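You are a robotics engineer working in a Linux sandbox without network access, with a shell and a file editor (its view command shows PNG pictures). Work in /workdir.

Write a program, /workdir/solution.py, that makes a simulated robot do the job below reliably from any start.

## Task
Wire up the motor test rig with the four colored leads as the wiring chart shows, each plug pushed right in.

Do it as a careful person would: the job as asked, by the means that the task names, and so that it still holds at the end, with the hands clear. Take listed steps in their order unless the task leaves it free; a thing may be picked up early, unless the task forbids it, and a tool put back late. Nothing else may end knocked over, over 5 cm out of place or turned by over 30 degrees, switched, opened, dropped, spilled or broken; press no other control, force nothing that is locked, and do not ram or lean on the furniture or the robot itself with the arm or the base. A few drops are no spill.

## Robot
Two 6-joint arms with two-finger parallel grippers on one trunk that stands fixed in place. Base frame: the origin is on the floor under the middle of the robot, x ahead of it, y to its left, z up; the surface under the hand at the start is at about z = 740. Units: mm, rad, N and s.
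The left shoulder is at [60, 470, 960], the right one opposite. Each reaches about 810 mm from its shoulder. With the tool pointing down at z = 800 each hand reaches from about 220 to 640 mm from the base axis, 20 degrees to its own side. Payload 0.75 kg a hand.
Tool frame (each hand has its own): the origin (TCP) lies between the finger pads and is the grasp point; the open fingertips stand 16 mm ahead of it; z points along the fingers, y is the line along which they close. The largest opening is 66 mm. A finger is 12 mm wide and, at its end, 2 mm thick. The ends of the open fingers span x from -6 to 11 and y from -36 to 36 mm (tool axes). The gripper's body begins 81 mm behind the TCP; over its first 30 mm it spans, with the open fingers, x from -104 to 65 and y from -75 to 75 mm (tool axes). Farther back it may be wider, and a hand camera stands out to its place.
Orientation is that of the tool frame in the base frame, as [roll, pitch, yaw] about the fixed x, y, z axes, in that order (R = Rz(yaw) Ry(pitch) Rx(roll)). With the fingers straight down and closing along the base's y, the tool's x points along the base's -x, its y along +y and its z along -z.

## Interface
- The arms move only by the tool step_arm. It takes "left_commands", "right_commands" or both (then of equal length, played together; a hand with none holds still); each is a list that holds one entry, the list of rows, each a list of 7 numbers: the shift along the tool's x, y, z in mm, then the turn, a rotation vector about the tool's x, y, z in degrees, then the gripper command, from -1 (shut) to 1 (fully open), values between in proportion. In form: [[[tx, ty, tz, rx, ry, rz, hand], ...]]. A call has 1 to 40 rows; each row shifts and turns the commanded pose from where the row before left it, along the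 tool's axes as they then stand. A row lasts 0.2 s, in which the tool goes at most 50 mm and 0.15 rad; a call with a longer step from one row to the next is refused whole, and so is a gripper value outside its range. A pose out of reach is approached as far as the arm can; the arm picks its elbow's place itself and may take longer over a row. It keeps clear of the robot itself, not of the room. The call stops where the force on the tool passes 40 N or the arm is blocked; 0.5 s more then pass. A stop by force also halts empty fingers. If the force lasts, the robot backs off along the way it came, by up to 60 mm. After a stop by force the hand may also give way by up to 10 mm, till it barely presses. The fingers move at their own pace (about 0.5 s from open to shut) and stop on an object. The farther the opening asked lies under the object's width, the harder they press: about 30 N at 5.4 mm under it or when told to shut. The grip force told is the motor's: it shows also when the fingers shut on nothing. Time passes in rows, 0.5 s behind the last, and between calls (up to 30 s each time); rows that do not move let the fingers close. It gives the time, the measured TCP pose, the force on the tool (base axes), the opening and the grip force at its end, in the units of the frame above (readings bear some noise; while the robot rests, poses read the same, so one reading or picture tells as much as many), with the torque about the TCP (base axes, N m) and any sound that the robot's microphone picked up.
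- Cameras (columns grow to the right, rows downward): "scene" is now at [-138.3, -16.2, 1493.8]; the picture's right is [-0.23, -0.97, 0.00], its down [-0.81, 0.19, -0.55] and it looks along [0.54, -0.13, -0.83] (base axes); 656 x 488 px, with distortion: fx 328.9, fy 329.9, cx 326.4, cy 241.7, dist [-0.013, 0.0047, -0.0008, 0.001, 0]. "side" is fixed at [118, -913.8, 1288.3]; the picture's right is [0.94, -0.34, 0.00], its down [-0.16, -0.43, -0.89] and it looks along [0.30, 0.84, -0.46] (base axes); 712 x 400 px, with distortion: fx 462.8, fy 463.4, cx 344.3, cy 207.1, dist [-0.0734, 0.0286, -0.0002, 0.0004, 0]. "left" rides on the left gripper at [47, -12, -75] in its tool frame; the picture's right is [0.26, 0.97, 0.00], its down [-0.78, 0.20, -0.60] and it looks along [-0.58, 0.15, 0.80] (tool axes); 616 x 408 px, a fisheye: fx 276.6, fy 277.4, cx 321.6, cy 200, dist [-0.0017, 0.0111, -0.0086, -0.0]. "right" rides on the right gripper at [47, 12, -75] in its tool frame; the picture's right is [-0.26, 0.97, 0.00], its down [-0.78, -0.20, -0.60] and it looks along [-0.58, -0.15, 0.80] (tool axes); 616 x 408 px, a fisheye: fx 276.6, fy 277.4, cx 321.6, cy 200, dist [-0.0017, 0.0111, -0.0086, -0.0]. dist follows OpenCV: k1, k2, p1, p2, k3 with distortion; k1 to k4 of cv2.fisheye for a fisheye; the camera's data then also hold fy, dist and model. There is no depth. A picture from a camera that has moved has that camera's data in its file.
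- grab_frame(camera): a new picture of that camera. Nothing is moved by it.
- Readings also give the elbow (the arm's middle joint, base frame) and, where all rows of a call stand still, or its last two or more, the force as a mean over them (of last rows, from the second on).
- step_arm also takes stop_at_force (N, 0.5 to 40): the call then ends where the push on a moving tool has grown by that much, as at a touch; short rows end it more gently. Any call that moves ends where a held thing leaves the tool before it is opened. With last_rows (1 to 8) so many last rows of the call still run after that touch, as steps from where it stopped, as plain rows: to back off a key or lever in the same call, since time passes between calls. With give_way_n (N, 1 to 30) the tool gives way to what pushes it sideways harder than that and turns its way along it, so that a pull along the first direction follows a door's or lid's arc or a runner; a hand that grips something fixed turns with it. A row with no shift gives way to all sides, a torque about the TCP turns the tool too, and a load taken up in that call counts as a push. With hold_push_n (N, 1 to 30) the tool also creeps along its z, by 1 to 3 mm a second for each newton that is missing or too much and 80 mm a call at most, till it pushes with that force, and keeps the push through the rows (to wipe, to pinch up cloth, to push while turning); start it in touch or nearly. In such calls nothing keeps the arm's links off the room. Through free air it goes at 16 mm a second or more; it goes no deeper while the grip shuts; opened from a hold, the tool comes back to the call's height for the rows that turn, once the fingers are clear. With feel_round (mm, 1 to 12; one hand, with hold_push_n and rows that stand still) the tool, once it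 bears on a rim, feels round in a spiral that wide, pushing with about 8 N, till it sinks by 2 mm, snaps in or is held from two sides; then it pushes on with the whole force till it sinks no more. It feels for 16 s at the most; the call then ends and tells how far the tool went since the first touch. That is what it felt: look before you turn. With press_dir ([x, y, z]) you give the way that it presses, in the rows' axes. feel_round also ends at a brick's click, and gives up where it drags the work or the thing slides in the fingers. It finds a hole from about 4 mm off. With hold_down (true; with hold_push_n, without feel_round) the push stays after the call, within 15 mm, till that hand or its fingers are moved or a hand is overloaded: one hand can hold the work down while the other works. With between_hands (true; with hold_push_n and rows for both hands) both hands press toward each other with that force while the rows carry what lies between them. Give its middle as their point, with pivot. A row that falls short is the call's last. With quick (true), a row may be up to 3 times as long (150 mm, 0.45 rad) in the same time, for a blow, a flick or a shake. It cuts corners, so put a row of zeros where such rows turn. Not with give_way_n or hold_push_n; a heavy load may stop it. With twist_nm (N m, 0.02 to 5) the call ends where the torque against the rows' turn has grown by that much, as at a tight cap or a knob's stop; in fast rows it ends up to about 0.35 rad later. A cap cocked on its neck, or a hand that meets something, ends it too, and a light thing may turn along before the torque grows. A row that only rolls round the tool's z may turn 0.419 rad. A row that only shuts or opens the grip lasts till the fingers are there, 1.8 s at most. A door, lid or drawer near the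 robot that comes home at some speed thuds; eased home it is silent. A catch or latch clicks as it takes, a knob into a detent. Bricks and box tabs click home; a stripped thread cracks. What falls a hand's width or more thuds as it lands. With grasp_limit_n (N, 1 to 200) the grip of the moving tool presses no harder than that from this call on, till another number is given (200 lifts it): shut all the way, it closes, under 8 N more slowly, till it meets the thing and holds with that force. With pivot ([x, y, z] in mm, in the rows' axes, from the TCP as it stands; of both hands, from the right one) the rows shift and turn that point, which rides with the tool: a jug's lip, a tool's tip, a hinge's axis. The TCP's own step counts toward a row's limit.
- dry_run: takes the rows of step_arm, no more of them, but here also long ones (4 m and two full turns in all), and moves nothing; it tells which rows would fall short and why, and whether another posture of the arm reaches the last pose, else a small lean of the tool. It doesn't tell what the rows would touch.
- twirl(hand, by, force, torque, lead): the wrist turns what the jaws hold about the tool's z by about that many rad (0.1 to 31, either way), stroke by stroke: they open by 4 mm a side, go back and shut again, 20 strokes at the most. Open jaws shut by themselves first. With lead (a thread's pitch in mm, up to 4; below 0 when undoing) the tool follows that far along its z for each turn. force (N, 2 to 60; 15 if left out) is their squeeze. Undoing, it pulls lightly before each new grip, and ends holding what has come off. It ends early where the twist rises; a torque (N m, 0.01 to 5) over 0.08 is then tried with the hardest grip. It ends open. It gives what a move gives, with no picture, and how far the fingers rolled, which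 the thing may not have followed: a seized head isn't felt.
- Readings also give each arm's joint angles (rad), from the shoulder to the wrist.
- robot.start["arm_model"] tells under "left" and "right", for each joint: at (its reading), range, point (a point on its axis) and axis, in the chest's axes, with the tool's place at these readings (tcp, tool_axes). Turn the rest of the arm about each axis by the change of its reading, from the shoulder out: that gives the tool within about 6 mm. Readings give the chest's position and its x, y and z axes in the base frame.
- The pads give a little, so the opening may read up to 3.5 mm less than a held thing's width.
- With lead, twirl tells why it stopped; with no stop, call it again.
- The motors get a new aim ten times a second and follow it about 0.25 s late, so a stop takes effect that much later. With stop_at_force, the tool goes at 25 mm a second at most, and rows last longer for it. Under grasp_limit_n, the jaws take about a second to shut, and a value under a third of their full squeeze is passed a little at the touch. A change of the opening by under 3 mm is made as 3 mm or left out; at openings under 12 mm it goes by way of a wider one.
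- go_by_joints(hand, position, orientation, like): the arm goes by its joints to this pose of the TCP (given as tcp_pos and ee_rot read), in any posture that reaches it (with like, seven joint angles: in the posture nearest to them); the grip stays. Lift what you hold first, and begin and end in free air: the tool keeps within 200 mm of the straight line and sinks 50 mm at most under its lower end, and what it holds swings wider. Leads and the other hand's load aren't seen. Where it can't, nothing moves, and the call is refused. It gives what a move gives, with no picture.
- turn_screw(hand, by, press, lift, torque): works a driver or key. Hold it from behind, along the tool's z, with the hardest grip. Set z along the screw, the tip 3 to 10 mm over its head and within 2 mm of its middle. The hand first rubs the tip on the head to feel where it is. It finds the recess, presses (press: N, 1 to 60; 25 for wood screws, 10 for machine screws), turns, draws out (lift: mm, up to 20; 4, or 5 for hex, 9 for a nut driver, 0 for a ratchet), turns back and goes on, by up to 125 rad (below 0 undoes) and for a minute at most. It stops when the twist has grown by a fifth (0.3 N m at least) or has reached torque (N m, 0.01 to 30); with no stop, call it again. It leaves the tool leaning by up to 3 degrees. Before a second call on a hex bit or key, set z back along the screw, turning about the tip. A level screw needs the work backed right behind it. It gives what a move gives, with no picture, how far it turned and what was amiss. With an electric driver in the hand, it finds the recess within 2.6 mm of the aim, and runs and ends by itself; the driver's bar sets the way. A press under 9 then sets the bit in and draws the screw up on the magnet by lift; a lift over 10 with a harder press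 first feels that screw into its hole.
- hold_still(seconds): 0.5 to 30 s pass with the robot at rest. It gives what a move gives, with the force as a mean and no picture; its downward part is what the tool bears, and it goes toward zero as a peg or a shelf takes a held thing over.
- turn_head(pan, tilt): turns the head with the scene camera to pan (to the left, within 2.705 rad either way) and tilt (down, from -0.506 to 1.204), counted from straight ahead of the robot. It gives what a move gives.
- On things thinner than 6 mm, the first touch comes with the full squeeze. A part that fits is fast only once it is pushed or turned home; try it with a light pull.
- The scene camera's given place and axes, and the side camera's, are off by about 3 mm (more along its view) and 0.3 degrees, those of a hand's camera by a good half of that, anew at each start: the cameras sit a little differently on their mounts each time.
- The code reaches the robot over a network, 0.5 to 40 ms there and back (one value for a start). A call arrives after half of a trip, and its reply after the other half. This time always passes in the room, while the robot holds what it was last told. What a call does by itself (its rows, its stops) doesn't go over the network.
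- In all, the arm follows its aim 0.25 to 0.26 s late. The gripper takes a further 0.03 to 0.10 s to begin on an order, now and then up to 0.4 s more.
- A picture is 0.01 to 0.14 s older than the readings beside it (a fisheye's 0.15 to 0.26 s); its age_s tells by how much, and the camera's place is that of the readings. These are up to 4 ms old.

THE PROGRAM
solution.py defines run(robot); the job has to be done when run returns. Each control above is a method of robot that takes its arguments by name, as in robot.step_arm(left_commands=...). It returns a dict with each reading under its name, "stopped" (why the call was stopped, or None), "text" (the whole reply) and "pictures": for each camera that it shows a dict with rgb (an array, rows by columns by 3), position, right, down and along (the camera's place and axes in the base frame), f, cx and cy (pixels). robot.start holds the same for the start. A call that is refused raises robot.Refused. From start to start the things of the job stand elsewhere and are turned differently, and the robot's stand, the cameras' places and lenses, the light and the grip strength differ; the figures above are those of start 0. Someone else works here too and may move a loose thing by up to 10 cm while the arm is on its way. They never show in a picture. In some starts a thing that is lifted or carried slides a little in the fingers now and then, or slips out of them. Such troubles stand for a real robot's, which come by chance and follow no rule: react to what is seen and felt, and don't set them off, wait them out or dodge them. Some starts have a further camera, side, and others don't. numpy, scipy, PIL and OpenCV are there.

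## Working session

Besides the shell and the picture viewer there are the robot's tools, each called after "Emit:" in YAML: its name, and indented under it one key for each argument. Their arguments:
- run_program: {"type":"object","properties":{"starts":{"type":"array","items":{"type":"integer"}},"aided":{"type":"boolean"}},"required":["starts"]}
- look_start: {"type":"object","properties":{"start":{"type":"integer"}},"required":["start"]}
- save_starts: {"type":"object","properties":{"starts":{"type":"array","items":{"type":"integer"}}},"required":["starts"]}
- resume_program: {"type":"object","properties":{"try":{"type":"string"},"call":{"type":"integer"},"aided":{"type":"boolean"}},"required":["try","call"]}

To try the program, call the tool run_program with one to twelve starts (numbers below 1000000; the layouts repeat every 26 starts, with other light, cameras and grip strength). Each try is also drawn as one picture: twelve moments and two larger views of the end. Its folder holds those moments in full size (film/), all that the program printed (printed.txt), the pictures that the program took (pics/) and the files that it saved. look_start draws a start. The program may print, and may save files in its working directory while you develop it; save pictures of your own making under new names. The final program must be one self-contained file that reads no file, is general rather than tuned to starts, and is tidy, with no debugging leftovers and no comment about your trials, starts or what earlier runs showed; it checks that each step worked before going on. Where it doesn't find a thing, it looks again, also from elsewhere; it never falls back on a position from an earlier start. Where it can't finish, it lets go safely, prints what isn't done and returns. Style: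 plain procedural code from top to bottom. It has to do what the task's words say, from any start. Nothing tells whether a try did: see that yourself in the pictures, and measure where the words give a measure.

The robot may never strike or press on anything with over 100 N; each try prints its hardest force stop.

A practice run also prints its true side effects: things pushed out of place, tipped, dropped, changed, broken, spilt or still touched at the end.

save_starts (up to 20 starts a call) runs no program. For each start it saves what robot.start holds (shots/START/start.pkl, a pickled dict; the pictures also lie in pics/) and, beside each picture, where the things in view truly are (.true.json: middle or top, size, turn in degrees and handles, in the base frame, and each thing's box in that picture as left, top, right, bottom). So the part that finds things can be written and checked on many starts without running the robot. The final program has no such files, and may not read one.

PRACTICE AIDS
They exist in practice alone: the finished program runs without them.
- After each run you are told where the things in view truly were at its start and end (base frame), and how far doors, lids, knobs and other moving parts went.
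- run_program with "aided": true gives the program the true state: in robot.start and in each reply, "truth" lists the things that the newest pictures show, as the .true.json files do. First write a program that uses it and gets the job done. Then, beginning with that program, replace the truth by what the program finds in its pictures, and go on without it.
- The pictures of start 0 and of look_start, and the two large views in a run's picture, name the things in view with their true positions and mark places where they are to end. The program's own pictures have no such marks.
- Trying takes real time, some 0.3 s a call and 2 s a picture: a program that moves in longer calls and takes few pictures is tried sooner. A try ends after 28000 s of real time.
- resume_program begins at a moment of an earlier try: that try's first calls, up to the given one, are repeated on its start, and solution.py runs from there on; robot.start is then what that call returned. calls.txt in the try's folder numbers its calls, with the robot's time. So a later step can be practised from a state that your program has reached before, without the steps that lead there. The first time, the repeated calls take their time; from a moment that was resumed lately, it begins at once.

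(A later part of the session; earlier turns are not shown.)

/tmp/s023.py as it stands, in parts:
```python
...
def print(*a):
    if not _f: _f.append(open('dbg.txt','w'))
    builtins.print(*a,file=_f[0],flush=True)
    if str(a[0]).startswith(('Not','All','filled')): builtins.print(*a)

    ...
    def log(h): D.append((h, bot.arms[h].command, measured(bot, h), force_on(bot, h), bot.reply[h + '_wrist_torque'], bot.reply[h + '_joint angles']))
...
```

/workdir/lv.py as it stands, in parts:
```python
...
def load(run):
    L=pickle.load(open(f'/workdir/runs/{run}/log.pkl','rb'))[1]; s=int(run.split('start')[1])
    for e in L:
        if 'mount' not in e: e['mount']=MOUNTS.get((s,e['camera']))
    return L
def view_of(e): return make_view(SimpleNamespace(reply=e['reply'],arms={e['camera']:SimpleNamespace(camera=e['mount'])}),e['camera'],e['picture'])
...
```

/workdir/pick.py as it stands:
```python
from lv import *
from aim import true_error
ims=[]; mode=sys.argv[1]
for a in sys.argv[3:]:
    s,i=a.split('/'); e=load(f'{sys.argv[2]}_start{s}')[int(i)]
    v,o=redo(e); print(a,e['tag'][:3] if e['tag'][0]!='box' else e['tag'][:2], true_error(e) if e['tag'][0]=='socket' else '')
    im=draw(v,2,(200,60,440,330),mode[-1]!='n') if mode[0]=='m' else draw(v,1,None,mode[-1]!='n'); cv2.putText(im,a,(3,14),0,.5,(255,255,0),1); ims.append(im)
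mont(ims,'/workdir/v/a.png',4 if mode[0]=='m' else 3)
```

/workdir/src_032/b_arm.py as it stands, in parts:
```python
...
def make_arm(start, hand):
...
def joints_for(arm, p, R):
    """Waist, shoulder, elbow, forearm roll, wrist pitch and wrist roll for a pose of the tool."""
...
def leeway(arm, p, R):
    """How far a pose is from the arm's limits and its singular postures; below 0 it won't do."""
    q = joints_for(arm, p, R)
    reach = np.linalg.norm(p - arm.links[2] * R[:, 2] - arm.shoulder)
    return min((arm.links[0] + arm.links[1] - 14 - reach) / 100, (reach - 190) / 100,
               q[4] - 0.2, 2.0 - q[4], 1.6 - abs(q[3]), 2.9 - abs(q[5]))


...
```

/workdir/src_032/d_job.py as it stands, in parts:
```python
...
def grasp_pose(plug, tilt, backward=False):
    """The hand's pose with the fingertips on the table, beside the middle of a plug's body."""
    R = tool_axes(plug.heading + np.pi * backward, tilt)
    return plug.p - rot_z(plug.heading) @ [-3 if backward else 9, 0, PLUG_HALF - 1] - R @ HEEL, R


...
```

```bash
cd /workdir && python - <<'E'
import pickle,numpy as np
np.set_printoptions(precision=1,suppress=True,linewidth=220)
for s in range(4):
    m,L=pickle.load(open(f'runs/033_start{s}/log.pkl','rb'))
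    for k in sorted(set(e[1] for e in L)):
        E=[e for e in L if e[1]==k]
        print(s,E[0][0],k,np.round(E[0][3],2).tolist())
        if s<2:
          for j in (0,1,2,4):
            q=np.array([e[5][j+ (j>1)] for e in E]); c=np.array([e[3][j] for e in E]); qi=np.array([e[4][j] for e in E])
            print('   j',j,' '.join('%d'%round(1e3*x) for x in c-qi))
          print('   q1 ',' '.join('%d'%round(1e3*(e[4][1]-E[0][3][1])) for e in E))
          print('   ik-read',np.array([np.mean([e[4][j]-e[5][j+(j>1)] for e in E]) for j in range(6)])*1e3)
E
```

```text
0 right 0 [0.31, 0.13, 2.32, -0.06, 0.58, 0.35]
   j 0 3 6 4 3 2 1 1 1 0 0 -2 -2 0 1 -2 1 0 -1 -3 0 2 5 2 2 3 0 0 0 1 0 1 -3 -2 2 3 -1 -1 2
   j 1 10 17 16 15 15 17 19 10 1 -6 -14 -12 -11 -14 -13 -16 -14 -14 -13 -4 3 10 12 17 16 14 15 15 19 15 13 -9 -8 18 14 -13 -14 16
   j 2 6 5 9 9 5 5 3 -2 -5 -8 -3 -4 -7 -6 -5 -4 -8 -8 -8 -3 2 5 7 3 6 7 8 7 7 8 7 -7 -5 6 5 -7 -7 8
   j 4 -2 1 -2 0 3 3 4 1 -2 -1 -3 -4 -4 -5 -5 -7 2 -2 -5 -1 2 4 -1 3 1 0 -1 2 1 0 3 -9 -7 2 2 -6 -2 1
   q1  -10 -9 0 9 17 23 29 30 31 30 30 20 11 6 -3 -8 -18 -26 -35 -36 -35 -34 -28 -25 -16 -6 1 9 13 25 35 -39 -40 30 34 27 -20 17
   ik-read [   0.3  196.2 -196.5   -0.3   -0.4    1.3]
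0 right 1 [0.93, 0.43, 1.94, -0.42, 0.62, 1.25]
   j 0 2 4 3 4 2 4 6 2 1 -1 -2 -3 -2 -4 -1 -2 -3 0 -3 0 2 3 4 4 3 3 3 3 5 3 3 -3 -2 8 6 -1 -3 1
   j 1 2 10 10 10 11 10 7 -1 -9 -16 -24 -28 -27 -28 -25 -24 -24 -24 -29 -19 -11 -2 5 9 10 11 9 11 11 11 8 -24 -23 9 8 -25 -26 9
   j 2 -1 1 5 7 3 7 10 6 3 -2 -1 -3 -2 -1 -4 -5 -6 -6 -1 3 6 5 7 10 7 7 9 6 7 5 10 -8 -5 14 10 -2 -5 10
   j 4 -6 -3 -3 -1 -1 -1 -3 -9 -8 -9 -11 -8 -11 -12 0 -3 -5 -6 -10 -3 0 2 1 -3 -2 -3 -3 -1 2 2 -4 -4 -2 -2 -2 -7 -8 -4
   q1  -2 -2 6 14 21 30 41 41 41 40 40 36 27 20 9 0 -8 -16 -19 -21 -21 -22 -21 -17 -10 -3 7 13 21 29 40 -24 -25 39 40 40 -7 24
   ik-read [  -0.4  196.3 -196.6   -1.    -0.1    1.3]
0 right 2 [1.01, 0.7, 1.51, -0.57, 0.75, 1.4]
   j 0 4 5 3 1 3 3 3 1 1 -1 -3 -1 -4 -3 -5 -4 -3 -3 0 1 2 1 2 2 3 2 2 1 1 2 2 -5 -4 2 1 -4 -1 3
   j 1 0 7 10 8 6 9 8 0 -9 -17 -24 -31 -36 -33 -35 -33 -35 -32 -33 -24 -15 -8 0 6 7 6 7 8 7 9 7 -32 -30 10 8 -25 -32 9
   j 2 -2 3 5 7 13 8 7 2 0 -4 -5 -4 -3 -6 -5 -6 -3 -4 -3 1 3 9 12 8 10 9 8 7 7 8 9 -10 -6 6 4 -6 -8 5
   j 4 -5 -2 -1 0 -5 0 -2 -4 -6 -9 -8 -10 -13 -10 -10 -9 -9 -8 -9 -5 -1 -4 -8 -7 -6 -4 -3 -2 -3 -2 -4 -11 -10 -1 -2 -10 -6 -1
   q1  0 1 6 16 26 31 40 40 41 41 40 39 36 25 19 9 3 -8 -15 -16 -17 -16 -16 -14 -7 2 9 16 25 31 41 -16 -18 38 40 40 -2 24
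   ik-read [  -0.2  196.3 -196.5   -1.1    0.3    1.2]
1 right 0 [0.31, 0.13, 2.32, -0.06, 0.58, 0.35]
   j 0 0 0 1 4 3 -2 -2 -5 0 -3 -2 -3 -4 -6 -5 -4 -5 -6 -6 -3 -1 -3 -3 -2 -2 -2 0 -4 -2 0 -2 -9 -9 -6 -6 -1 -9 -6
   j 1 5 12 13 14 15 16 15 6 -3 -11 -13 -13 -15 -11 -13 -13 -18 -17 -12 -4 4 10 11 10 14 14 14 13 17 17 15 -13 -12 12 8 -20 -19 3
   j 2 5 8 7 5 6 5 6 1 -3 -6 -7 -10 -9 -11 -8 -7 -5 -4 -6 -1 3 7 5 8 8 5 9 8 5 3 6 -13 -10 12 11 -4 -8 12
   j 4 0 2 4 5 6 4 3 0 4 0 -4 -5 -3 -3 -3 -6 -4 -5 -5 -4 -4 -3 5 7 3 6 3 2 1 5 2 -2 -2 1 0 -4 -4 7
   q1  -5 -4 3 10 17 24 33 34 35 35 29 21 15 3 -3 -11 -14 -23 -36 -36 -36 -34 -27 -18 -14 -6 2 11 15 23 33 -35 -36 36 40 35 -15 30
   ik-read [   0.5  194.3 -195.7   -0.6    0.6    1.6]
1 right 1 [0.93, 0.43, 1.94, -0.42, 0.62, 1.25]
   j 0 5 7 10 5 5 5 5 2 0 -3 0 -3 -4 -2 -2 -4 -3 -5 -6 -3 -2 0 -2 -1 0 0 1 2 5 5 7 -4 -3 4 3 -4 0 8
   j 1 -5 3 8 7 10 14 13 5 -3 -11 -20 -27 -27 -26 -29 -27 -25 -29 -28 -19 -11 -3 5 6 6 11 15 9 9 11 10 -36 -34 8 5 -29 -25 9
   j 2 0 3 8 11 10 8 8 5 1 -2 1 1 -1 -5 -1 -3 -3 -4 -4 1 6 10 13 18 16 13 10 13 14 11 13 5 9 12 10 5 -3 12
   j 4 -2 1 4 -1 1 1 0 -12 -14 -6 -10 -11 -12 -7 -11 -11 -8 -11 -10 -4 -8 -6 -7 -8 -4 -7 -6 -4 0 2 -2 -13 -14 3 3 -10 -8 -2
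   q1  5 5 8 17 22 26 35 35 35 35 36 35 27 18 13 3 -7 -11 -20 -21 -21 -21 -21 -14 -6 -3 1 15 23 29 38 -12 -14 40 43 43 -9 24
   ik-read [   0.5  194.8 -195.7   -0.8    0.6    1.8]
1 right 2 [1.01, 0.7, 1.52, -0.57, 0.75, 1.4]
   j 0 0 1 3 3 5 4 5 2 1 2 -1 0 -2 -2 -4 -5 -5 -4 -2 0 3 2 -1 2 4 3 5 5 3 1 3 -2 -1 3 2 1 -4 7
   j 1 -5 2 8 9 10 13 14 7 -2 -9 -17 -25 -33 -37 -37 -39 -39 -40 -39 -31 -22 -14 -6 2 7 9 9 11 12 10 11 -36 -34 8 5 -30 -35 6
   j 2 -8 -3 0 3 5 6 3 -2 -6 -9 -5 -2 -6 -5 -3 1 2 3 1 6 9 12 13 15 19 15 17 12 8 6 5 -6 -4 9 6 -6 -7 18
   j 4 0 0 3 0 -1 -2 1 -1 -4 -4 -6 -8 -5 -5 -6 -9 -11 -13 -10 -1 -8 -6 -6 -5 -10 -7 -5 -4 -4 -1 1 -10 -8 -1 -3 -8 -9 -3
   q1  5 6 8 15 22 27 34 33 34 33 33 33 33 29 21 15 7 0 -9 -9 -10 -10 -10 -10 -7 -1 7 13 20 30 37 -12 -14 40 43 44 1 28
   ik-read [   0.4  195.3 -195.6   -1.3    0.6    2.1]
2 left 0 [-0.31, 0.13, 2.32, 0.06, 0.58, -0.35]
2 left 1 [-0.93, 0.43, 1.94, 0.42, 0.62, -1.26]
2 left 2 [-1.01, 0.7, 1.52, 0.57, 0.75, -1.4]
3 left 0 [-0.31, 0.13, 2.32, 0.06, 0.58, -0.35]
3 left 1 [-0.93, 0.43, 1.94, 0.42, 0.62, -1.25]
3 left 2 [-1.01, 0.7, 1.52, 0.57, 0.75, -1.4]
```

```bash
cd /workdir && cat > frfit.py <<'E'
import pickle,numpy as np
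np.set_printoptions(precision=1,suppress=True,linewidth=220)
up=[3,4,5,6]+list(range(24,31))+[33,37]; dn=list(range(13,19))+[31,36]
for j in range(6):
    print('joint',j)
    for s in range(4):
        m,L=pickle.load(open(f'runs/033_start{s}/log.pkl','rb')); out=[]; inn=[]
        for k in range(3):
            E=[e for e in L if e[1]==k]; l=np.array([e[3][j]-e[4][j] for e in E])*1e3
            out.append('%5.1f/%5.1f sd %.1f'%(l[up].mean(),l[dn].mean(),np.sqrt((l[up].var()+l[dn].var())/2)))
            inn+=list(np.diff(l[24:31]))+list(np.diff(l[13:19]))
        rd=np.std([e[4][j]-e[5][j+(j>1)] for e in E])*1e3
        print('  ',s,E[0][0][0],' | '.join(out),' innov %.1f  read noise %.1f'%(np.std(inn),rd))
print(np.linalg.norm(np.diff(np.array(m['left']['point']+[m['left']['tcp']])[[1,3,5,7]],axis=0),axis=1))
E
python frfit.py
```

```text
joint 0
   0 r   1.1/ -1.0 sd 1.2 |   3.7/ -2.4 sd 1.5 |   2.2/ -3.0 sd 1.2  innov 1.5  read noise 0.7
   1 r  -1.6/ -6.2 sd 2.3 |   4.0/ -3.4 sd 2.1 |   3.9/ -3.5 sd 1.3  innov 1.6  read noise 0.7
   2 l   4.0/ -2.7 sd 1.7 |   5.3/ -1.1 sd 1.7 |   3.1/ -1.5 sd 1.1  innov 1.3  read noise 17.2
   3 l   1.6/ -1.6 sd 3.1 |   3.8/  0.4 sd 2.0 |   4.0/ -1.3 sd 1.7  innov 2.1  read noise 16.6
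joint 1
   0 r  16.0/-13.3 sd 1.8 |   9.7/-25.4 sd 1.5 |   7.7/-32.9 sd 1.2  innov 2.0  read noise 0.6
   1 r  13.7/-14.4 sd 3.1 |  10.1/-28.0 sd 2.9 |   9.9/-37.7 sd 2.0  innov 2.5  read noise 0.7
   2 l  13.2/-11.8 sd 3.2 |  15.9/-16.3 sd 1.8 |  12.9/-25.9 sd 1.2  innov 2.3  read noise 0.7
   3 l  14.9/-11.1 sd 1.9 |  16.7/-14.5 sd 2.4 |  12.4/-24.9 sd 2.0  innov 2.8  read noise 0.7
joint 2
   0 r   6.5/ -6.5 sd 1.5 |   7.9/ -4.4 sd 2.5 |   7.9/ -5.5 sd 2.1  innov 2.0  read noise 1.0
   1 r   6.9/ -7.8 sd 2.7 |  11.5/ -2.2 sd 2.7 |   9.7/ -1.9 sd 4.8  innov 2.7  read noise 1.0
   2 l   5.7/ -9.7 sd 3.0 |   4.5/ -8.9 sd 1.8 |   4.2/ -7.5 sd 2.6  innov 2.6  read noise 1.0
   3 l   5.3/ -8.0 sd 2.6 |   6.6/ -9.4 sd 2.2 |   7.3/ -3.6 sd 2.9  innov 2.7  read noise 1.0
joint 3
   0 r  -2.7/ -7.1 sd 2.7 |   9.0/  7.4 sd 3.0 |  10.3/  4.3 sd 3.3  innov 3.7  read noise 1.4
   1 r  -7.2/-11.7 sd 3.4 |   5.6/  0.9 sd 3.7 |   2.9/  3.9 sd 3.9  innov 4.5  read noise 1.2
   2 l  21.0/ 19.0 sd 3.0 |  -0.2/ -0.6 sd 3.8 |   1.0/ -1.9 sd 2.2  innov 3.6  read noise 18.7
   3 l  25.1/ 23.5 sd 3.1 |   4.2/  0.6 sd 3.5 |   3.2/  1.8 sd 3.1  innov 4.4  read noise 20.0
joint 4
   0 r   1.6/ -4.1 sd 2.5 |  -1.7/ -6.0 sd 2.9 |  -2.5/ -9.1 sd 1.6  innov 3.3  read noise 1.2
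   1 r   3.7/ -4.0 sd 1.5 |  -1.3/-10.0 sd 2.4 |  -2.9/ -9.2 sd 2.7  innov 2.3  read noise 1.0
   2 l   3.9/  0.8 sd 2.3 |   0.2/ -3.5 sd 1.9 |   0.8/ -5.1 sd 2.7  innov 3.0  read noise 1.1
   3 l   3.3/ -4.7 sd 3.0 |   0.9/ -4.9 sd 1.9 |   2.2/ -7.2 sd 2.7  innov 3.2  read noise 1.1
joint 5
   0 r   4.8/  2.9 sd 4.0 |  -3.6/ -7.2 sd 4.4 |  -3.2/ -3.4 sd 3.7  innov 5.6  read noise 1.4
   1 r   4.1/  1.6 sd 5.4 |   0.2/ -3.8 sd 4.6 |   2.5/ -3.9 sd 4.4  innov 6.4  read noise 1.6
   2 l -11.9/-16.7 sd 4.1 |   5.7/  2.5 sd 5.4 |   5.6/ -0.3 sd 2.9  innov 4.5  read noise 23.4
   3 l -19.9/-20.4 sd 6.2 |   0.3/  0.3 sd 4.5 |   1.6/ -5.4 sd 3.4  innov 6.4  read noise 22.1
[305.9 300.1 199.7]
```

```bash
cd /workdir && python pick.py fn 032 19/0 19/3 19/5 21/3 21/35 21/43; grep -A12 "^==" runs/032_start21/dbg.txt | grep -E "^==|plan|table|down|grip|RESULT|!" | cut -c1-230; grep "!" runs/032_start21/dbg.txt | cut -c1-250; sed -n 5,16p runs/032_start19/dbg.txt | cut -c1-200
```

```text
19/0 ('survey', {}, []) 
   table blue ['[500.6 -88.  730.3] 39 m2.05 s0.82']
19/3 ('near', 'blue', namespace(p=array([489.4, -93.2, 736.1]), heading=np.float64(0.6459090717750204), merit=np.float64(2.0896483295234947), share=np.float64(0.875))) 
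19/5 ('socket', 'blue', ('motor', 'M1')) (array([-92.6,   9.5,  -3. ]), 1.0, 2)
   table red ['[456.2 -29.2 744.6] 16 m2.23 s1.00']
21/3 ('near', 'red', namespace(p=array([456.3, -29.5, 744.8]), heading=np.float64(0.27192375455590173), merit=np.float64(2.22951501453409), share=np.float64(0.9868421052631579))) 
21/35 ('box', ('controller', 'OUT B')) 
21/43 ('box', ('controller', 'OUT B')) 
== red 6 [(array([446.,  64.]), 10, 1.11), (array([468., -24.]), 10, 1.1)]
 plan left [468.  -24.  745.5] 10 tilt 0.62 False IN+ -0.15 5.2
   table red ['[456.4 -30.5 744.7] 16 m2.21 s0.97', '[461.1 -28.8 746.2] -162 m1.48 s0.55', '[432.9  56.4 741. ] 15 m1.77 s0.92', '[427.   51.6 747.2] -162 m1.18 s0.63']
   table red ['[456.3 -29.5 744.8] 16 m2.23 s0.99']
   table red ['[456.2 -29.2 744.6] 16 m2.23 s1.00']
   down [-14.3   2.    3. ] -9.0 [ 0.7 -2.6  1. ] 1.6
   grip 0.0 19.2 [-22.6  -0.7  35.1] [-8.3 -2.7 32.1] [  5.9 -12.8  -3. ]
RESULT not taken
== blue 48 [(array([ 446., -186.]), 10, 1.16), (array([426., -98.]), 10, 1.14)]
 plan right [ 446.  -186.   745.5] 10 tilt 0.45 False M1 0 1.0
   table blue ['[ 440.8 -182.8  747.5] 14 m2.30 s1.00', '[ 447.6 -181.8  744.5] -170 m1.56 s0.57']
   table blue ['[ 436.8 -180.9  746.8] 14 m2.28 s1.00', '[ 440.7 -179.9  747.9] -168 m1.48 s0.50']
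   table blue ['[ 435.2 -180.   747.1] 14 m2.25 s0.97']
   down [ 1.2  2.  -1.1] -4.0 [-7.7 -4.2  9.8] 2.5
   grip 9.9 24.0 [3.4 1.5 1.3] [ 2.2 -0.5  2.4] [ 1.   1.  -0.6]
== blue 144 [(array([440., -80.]), 20, 1.14)]
 plan right [440.  -80.  745.5] 20 tilt 0.45 False OUT B 0 2.7
   table blue ['[434.9 -76.8 747.4] 26 m2.25 s1.00', '[439.7 -74.4 746.1] -152 m1.50 s0.54']
   table blue ['[431.2 -75.1 746.5] 26 m2.24 s1.00', '[434.8 -72.9 747.6] -151 m1.43 s0.49']
   table blue ['[429.2 -74.6 747.1] 26 m2.12 s0.87']
   down [ 1.3  1.2 -0.8] -4.0 [-2.5 -1.1 12.4] 2.0
   grip 9.9 23.8 [ 0.3 -0.2 -0.5] [-1.  -1.4  0.3] [ 4.3  5.9 -1.1]
== inspect ('controller', 'OUT B') 262
== blue 278 [(array([ 544., -152.]), -10, 1.14)]
 plan right [ 544.  -152.   745.5] -10 tilt 0.62 False OUT B 0 2.9
   table blue ['[ 535.4 -144.   754.6] -14 m2.18 s0.90', '[ 543.2 -145.4  752.8] 170 m1.39 s0.40']
   table blue ['[ 533.5 -142.9  753.9] -15 m2.19 s0.92']
   table blue ['[ 527.9 -141.   757.7] -16 m1.76 s0.49', '[ 537.  -144.   752.1] 163 m1.42 s0.45']
   down [-1.2 -0.2 -8.5] -9.0 [1.6 3.3 6. ] 1.7
   grip 9.9 23.5 [-3.3 -0.3 -5.4] [-2.1 -0.1  3.1] [ 4.6  4.7 -1. ]
RESULT not in True
   down [ 0.2  1.7 -0.3] -3.0 [-9.8 -8.5  8.1] 4.6
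== blue 337 [(array([ 556., -162.]), -30, 1.16)]
 plan right [ 556.  -162.   745.5] -30 tilt 0.62 False OUT B 0 7.6
   table blue ['[ 554.9 -157.2  757.6] -28 m1.99 s0.72', '[ 559.3 -159.7  756.9] 151 m1.43 s0.46']
   table blue ['[ 551.3 -155.7  756.6] -29 m2.10 s0.72', '[ 549.8 -154.3  757.2] 153 m1.67 s0.59']
   table blue ['[ 554.4 -157.6  753.4] -30 m1.95 s0.61', '[ 560.2 -161.   752.2] 151 m1.57 s0.53']
   down [ 1.3 -0.2 -3.2] -6.5 [-8.2 -6.3 11.3] 2.2
   grip 10.2 23.8 [2.7 2.2 0.3] [1.4 2.4 3.5] [-0.5 -0.8 -0.8]
RESULT not in True
   down [ 1.5  1.8 -5. ] -10.5 [0.8 1.1 7.9] 2.0
   ! right 135 ['heard: snap']
   ! left 222 ['stopped in row 10 (left hand): the force on the tool passed its limit at 40 N (the readings are from after the stop); the commanded pose is now the measured one']
 box motor [ 543.4 -104.6  740. ] -4 1.0
   chart [(10, 'black', 1.44), (20, 'red', 0.69), (46, 'red', 0.57), (56, 'black', 1.82), (69, 'yellow', 0.45), (79, 'blue', 0.8), (104, 'blue', 0.51), (114, 'yellow', 0.4)]
== blue 6 [(array([422., -10.]), 40, 1.18), (array([478., -80.]), 40, 1.17)]
 plan right [478.  -80.  745.5] 40 tilt 0.45 False M1 0 0.6
   table blue ['[484.  -94.9 736.1] 37 m2.13 s0.95', '[482.2 -95.8 740.6] -142 m1.32 s0.45', '[428.8 -21.3 737.7] 36 m1.77 s0.88', '[429.  -23.1 742.2] -142 m1.01 s0.42']
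   table blue ['[489.4 -93.2 736.1] 37 m2.09 s0.88', '[491.1 -92.2 735.7] -142 m1.32 s0.41']
   table blue ['[500.6 -88.  730.3] 39 m2.05 s0.82']
   down [ 0.5  3.3 11.5] 1.0 [-17.3 -12.9  20.6] 16.8
   grip 10.0 33.0 [ 1.6  1.8 12. ] [ 1.1 -1.5  0.5] [ 2.4  2.8 -0.5]
   path right -0.02 -0.03 185 None
   box M1 [  2.4 -15.6  -5.5] [ 0.8  1.7 -1.5] 0.66
   socket moved [16.7 -5.9 -2.6] 0.72 tip [-37.2  -0.3  22.5] 0.51 8.9 at [-82.3  11.8   7.6]
```

View /workdir/v/a.png

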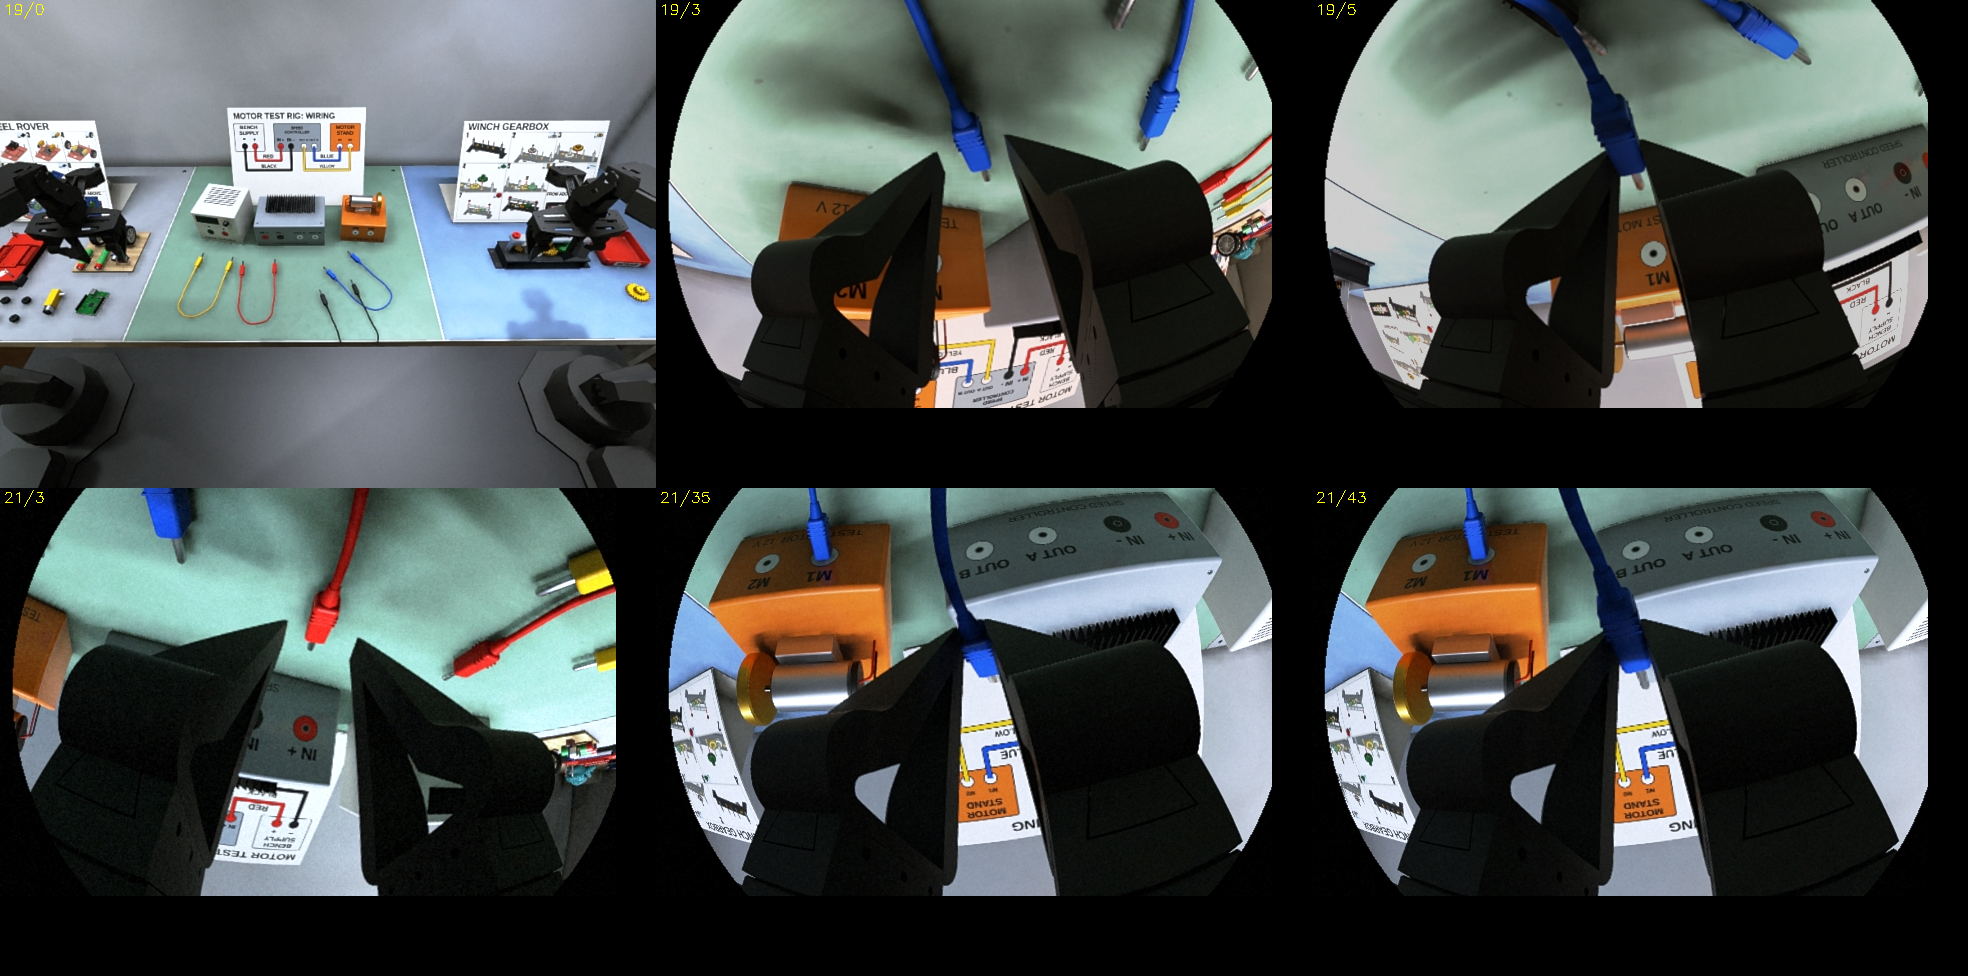

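```bash
cd /workdir && python - <<'E'
from lv import *
for s,I in ((19,(1,2,3,32,33,34,38,39,40)),(21,(1,2,3))):
    model,L=pickle.load(open(f'runs/032_start{s}/log.pkl','rb'))
    start=dict(arm_model=model); start['chest axes']=np.eye(3); start['chest position']=L[0]['reply']['chest position']
    for i in I:
        e=L[i]; h=e['camera']; r=e['reply']
        if h=='scene': continue
        arm=make_arm(start,h); p,R=view_of(e)['tool']
        P=[(x['centre'],x['yaw']+90,x['tilt']) for x in r.get('truth',[]) if x['name']==e['tag'][1]+' plug' and np.linalg.norm(x['centre'][:2]-e['tag'][2].p[:2])<40]
        print(s,i,p,np.round(r[h+'_joint angles'],2).tolist(),'lee %.2f'%leeway(arm,p,R),r.get(h+'_mean force'),r[h+'_wrist_torque'],P)
print(model['left']['range'])
E
python lv.py 032_start19 1,2,3,32,33,34 m >/dev/null
```

```text
19 1 [ 431.6 -118.6  867.3] [0.77, 0.41, 0.0, 1.74, -0.05, 0.54, 0.11] lee 0.34 [-3.91, -4.02, 1.16] [-0.14, 0.06, -0.02] [([486.0, -82.0, 745.0], 39.0, 90)]
19 2 [ 459.8 -112.2  800.2] [0.74, 0.61, 0.0, 1.66, -0.08, 0.43, 0.15] lee 0.23 [-3.95, -3.77, 2.15] [-0.11, 0.16, 0.03] [([486.0, -82.0, 745.0], 39.0, 90)]
19 3 [ 473.7 -102.9  772.2] [0.74, 0.71, 0.0, 1.58, -0.09, 0.41, 0.17] lee 0.21 [-4.83, -4.2, 2.44] [-0.11, 0.14, -0.01] [([486.0, -82.0, 745.0], 39.0, 90)]
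19 32 [ 444.8 -123.1  800.2] [0.75, 0.56, 0.0, 1.75, -0.1, 0.38, 0.17] lee 0.18 [-3.53, -3.75, 2.6] [-0.11, 0.13, -0.01] [([470.0, -92.0, 745.0], 40.0, 90)]
19 33 [ 458.1 -113.8  775. ] [0.74, 0.65, 0.0, 1.68, -0.06, 0.36, 0.13] lee 0.15 [-4.32, -3.32, 2.73] [-0.16, 0.12, 0.01] [([470.0, -92.0, 745.0], 40.0, 90)]Traceback (most recent call last):
  File "<stdin>", line 9, in <module>
TypeError: can only concatenate tuple (not "str") to tuple
```

View /workdir/v/a.png

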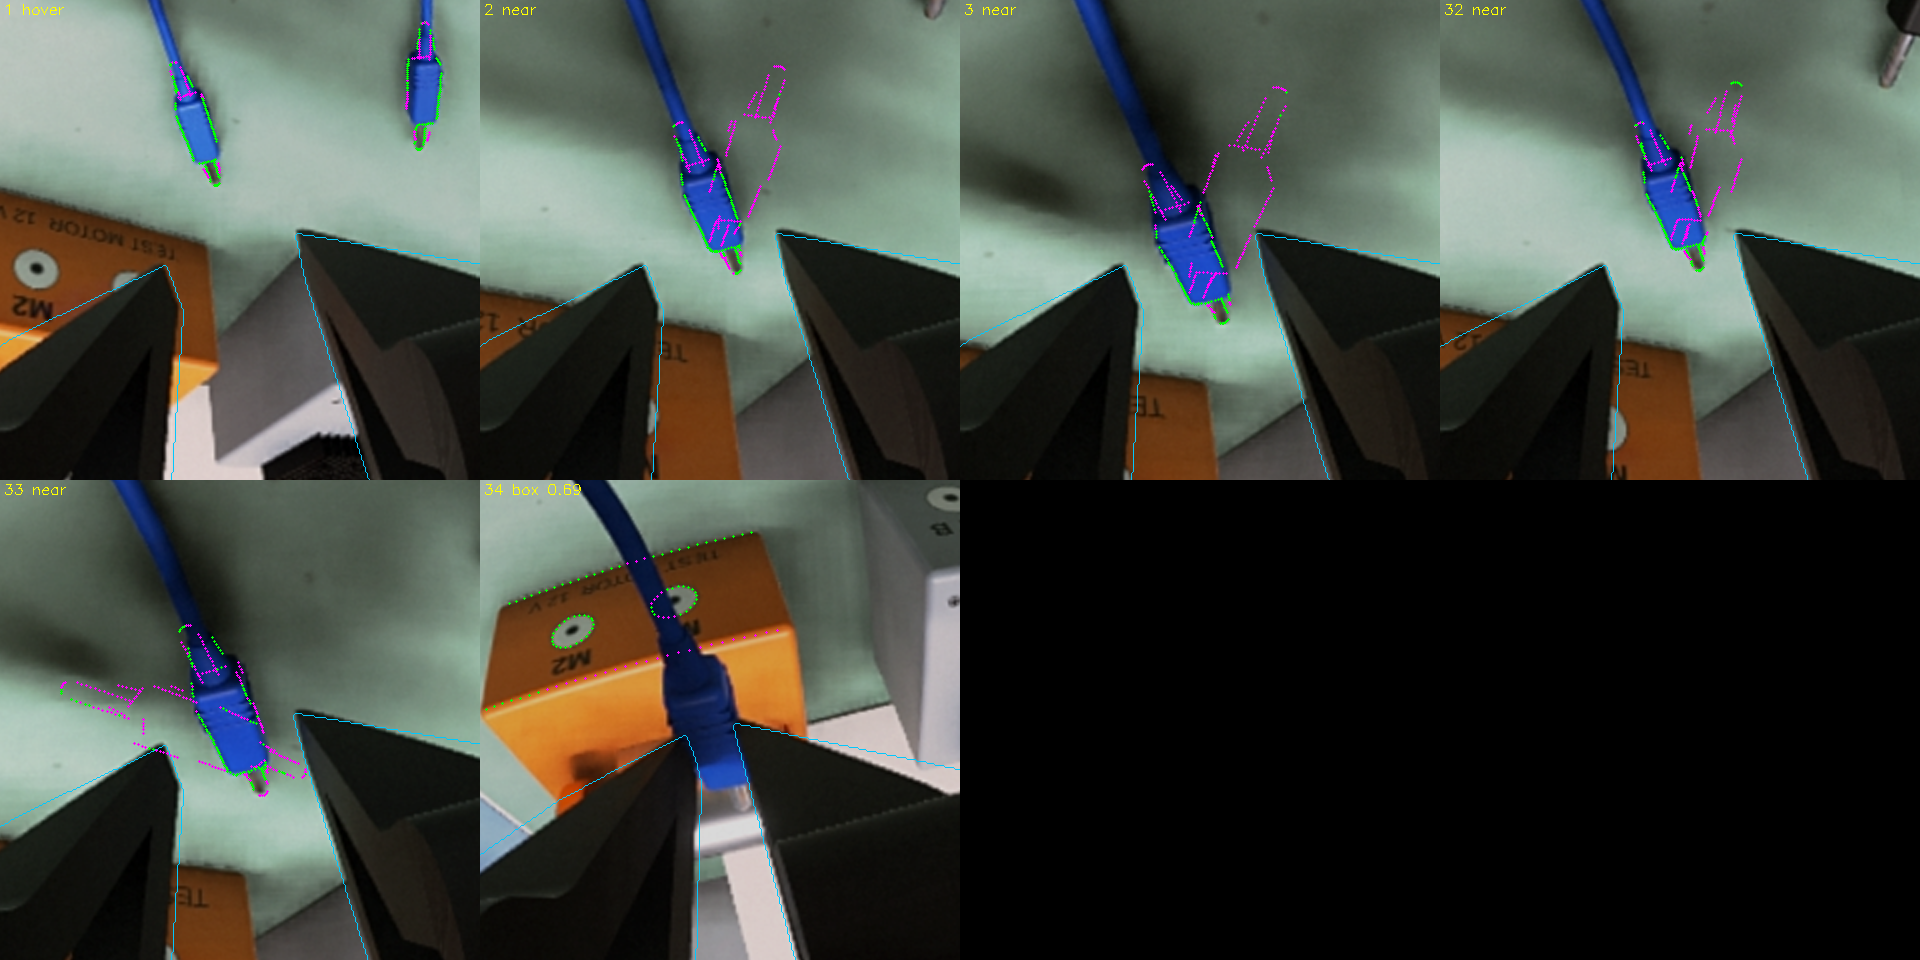

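```bash
cd /workdir && python - <<'E'
from lv import *
model,L=pickle.load(open(f'runs/032_start21/log.pkl','rb'))
start=dict(arm_model=model); start['chest axes']=np.eye(3); start['chest position']=L[0]['reply']['chest position']
for i in (1,2,3):
    e=L[i]; h=e['camera']; r=e['reply']; arm=make_arm(start,h); p,R=view_of(e)['tool']
    print(i,p,np.round(r[h+'_joint angles'],2).tolist(),'lee %.2f'%leeway(arm,p,R),r.get(h+'_mean force'),np.round(joints_for(arm,p,R),2).tolist(), 'reach',np.linalg.norm(p - arm.links[2] * R[:, 2] - arm.shoulder))
pl=SimpleNamespace(p=np.array([456.2,-29.2,744.6]),heading=np.radians(16)); p,R=grasp_pose(pl,.62)
print(p,leeway(arm,p,R),np.round(joints_for(arm,p,R),2).tolist(),np.linalg.norm(p - arm.links[2] * R[:, 2] - arm.shoulder),arm.links)
print(np.round(model['left']['range'],2).tolist())
E
grep -B3 -A12 "stopped in row" runs/032_start21/dbg.txt | cut -c1-200; cat v/../kin0.py | head -30
```

```text
1 [390.7 -39.4 856.5] [1.18, 0.95, 0.0, 0.84, -0.64, 1.26, 1.53] lee 0.17 [-4.31, 12.5, 0.3] [-1.18, 1.15, 0.65, 0.64, 1.26, -1.53] reach 574.3590028036015
2 [415.5 -41.8 801.1] [1.15, 1.19, 0.0, 0.55, -0.63, 1.35, 1.56] lee -0.05 [-6.12, 13.67, 1.78] [-1.15, 1.39, 0.35, 0.63, 1.35, -1.56] reach 596.3236969222327
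3 [431.4 -37.  781.8] [1.12, 1.22, 0.0, 0.56, -0.63, 1.29, 1.54] lee -0.04 [1.19, -2.53, 1.76] [-1.12, 1.42, 0.37, 0.64, 1.29, -1.55] reach 595.6119336128276
[445.7 -32.2 758.4] -0.0984755823896387 [-1.1, 1.52, 0.23, 0.63, 1.31, -1.52] 601.6542322534698 [305.9 299.9 199.7]
[[-3.05, 3.05], [-1.82, 1.22], [0.0, 0.0], [0.03, 3.11], [-3.05, 3.05], [-1.83, 2.2], [-3.05, 3.05]]
     in (0, -1.3) 0.6:2 1.5:-0 4.1:0 4.2:-1 5.6:-5 6.4:-8 [ 6.4 -0.8 -3. ] [-5.7 -4.9  1.7] T [4.1 0.1 0.1] y-1 p4 box[621 -59]3
   kind 0 OUT B right
   down [-4.9  1.   7.4] 6.0 [-0.2 -0.6  4.8] 1.7
   ! left 222 ['stopped in row 10 (left hand): the force on the tool passed its limit at 40 N (the readings are from after the stop); the commanded pose is now the measured one']
   hold 3.9 44 [-18.4   9.    7.5] [-2.4  1.7  0.4] 0.75
     push 2 [ 7.1 -1.1 -3.5] [ 0.5  1.6 -1.7] T [5.  0.6 0.6] y0 p5 box[621 -59]3
     push 4 [ 6.7 -1.1 -3.5] [-1.5  0.7 -0.8] T [ 5.   0.6 -0.4] y0 p5 box[621 -59]3
     push 6 [ 6.7 -1.3 -3.5] [-0.9  3.5 -0.9] T [ 5.   0.6 -0.4] y0 p5 box[621 -59]3
     push 8 [ 7.  -1.5 -3.5] [-2.6  4.5 -2.3] T [5.  0.6 0.6] y0 p5 box[621 -59]3
     push 10 [ 7.1 -1.6 -3.6] [-5.3  3.8 -0.9] T [ 5.  -0.4  0.6] y0 p5 box[621 -59]3
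     push 12 [ 9.3 -4.2 -3.2] [-1.1  5.9 -2.5] T [ 4.7 -0.4  0.1] y-1 p4 box[622 -60]4
     push 14 [14.2 -8.8 -1.7] [-6.7  0.3 -4.2] T [5.1 0.4 0. ] y-3 p2 box[624 -63]6
   box OUT B [ 3.7 -7.4  4.1] [-1.5 -3.5  3.8] 0.98
   check OUT B gap 18.1 0.04
RESULT doubt OUT B
 box supply [531.5 151.2 740. ] 14 0.86
import numpy as np
from scipy.spatial.transform import Rotation as Rot
J=[0,1,3,4,5,6]
def rot(v): return Rot.from_rotvec(v).as_matrix()
class Arm:
    def __init__(s,start,h):
        m=start['arm_model'][h]; C=np.array(start['chest axes'],float).T; c=np.array(start['chest position'])
        s.at=np.array(m['at'])[J]; s.pt=np.array(m['point'])[J]@C.T+c; s.ax=np.array(m['axis'])[J]@C.T
        s.ax/=np.linalg.norm(s.ax,axis=1)[:,None]
        s.tcp=C@m['tcp']+c; R=C@np.array(m['tool_axes']).T; u,_,v=np.linalg.svd(R); s.R=u@v
        s.rng=np.array(m['range'])[J]
    def fk(s,q):
        R=np.eye(3);t=np.zeros(3);A=[];P=[]
        for i in range(6):
            a=R@s.ax[i];p=R@s.pt[i]+t;A.append(a);P.append(p)
            Q=rot(a*(q[i]-s.at[i])); R=Q@R; t=Q@(t-p)+p
        p=R@s.tcp+t; A=np.array(A);P=np.array(P)
        return p,R@s.R,np.vstack([np.cross(A,p-P).T,A.T])
    def ik(s,p,R,q):
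        q=np.array(q,float)
        for i in range(30):
            a,B,Jc=s.fk(q); e=np.r_[p-a,Rot.from_matrix(R@B.T).as_rotvec()]
            d=np.linalg.solve(Jc,e); q+=d*min(1,.3/(np.abs(d).max()+1e-12))
            if np.abs(d).max()<1e-6:break
        return q
```

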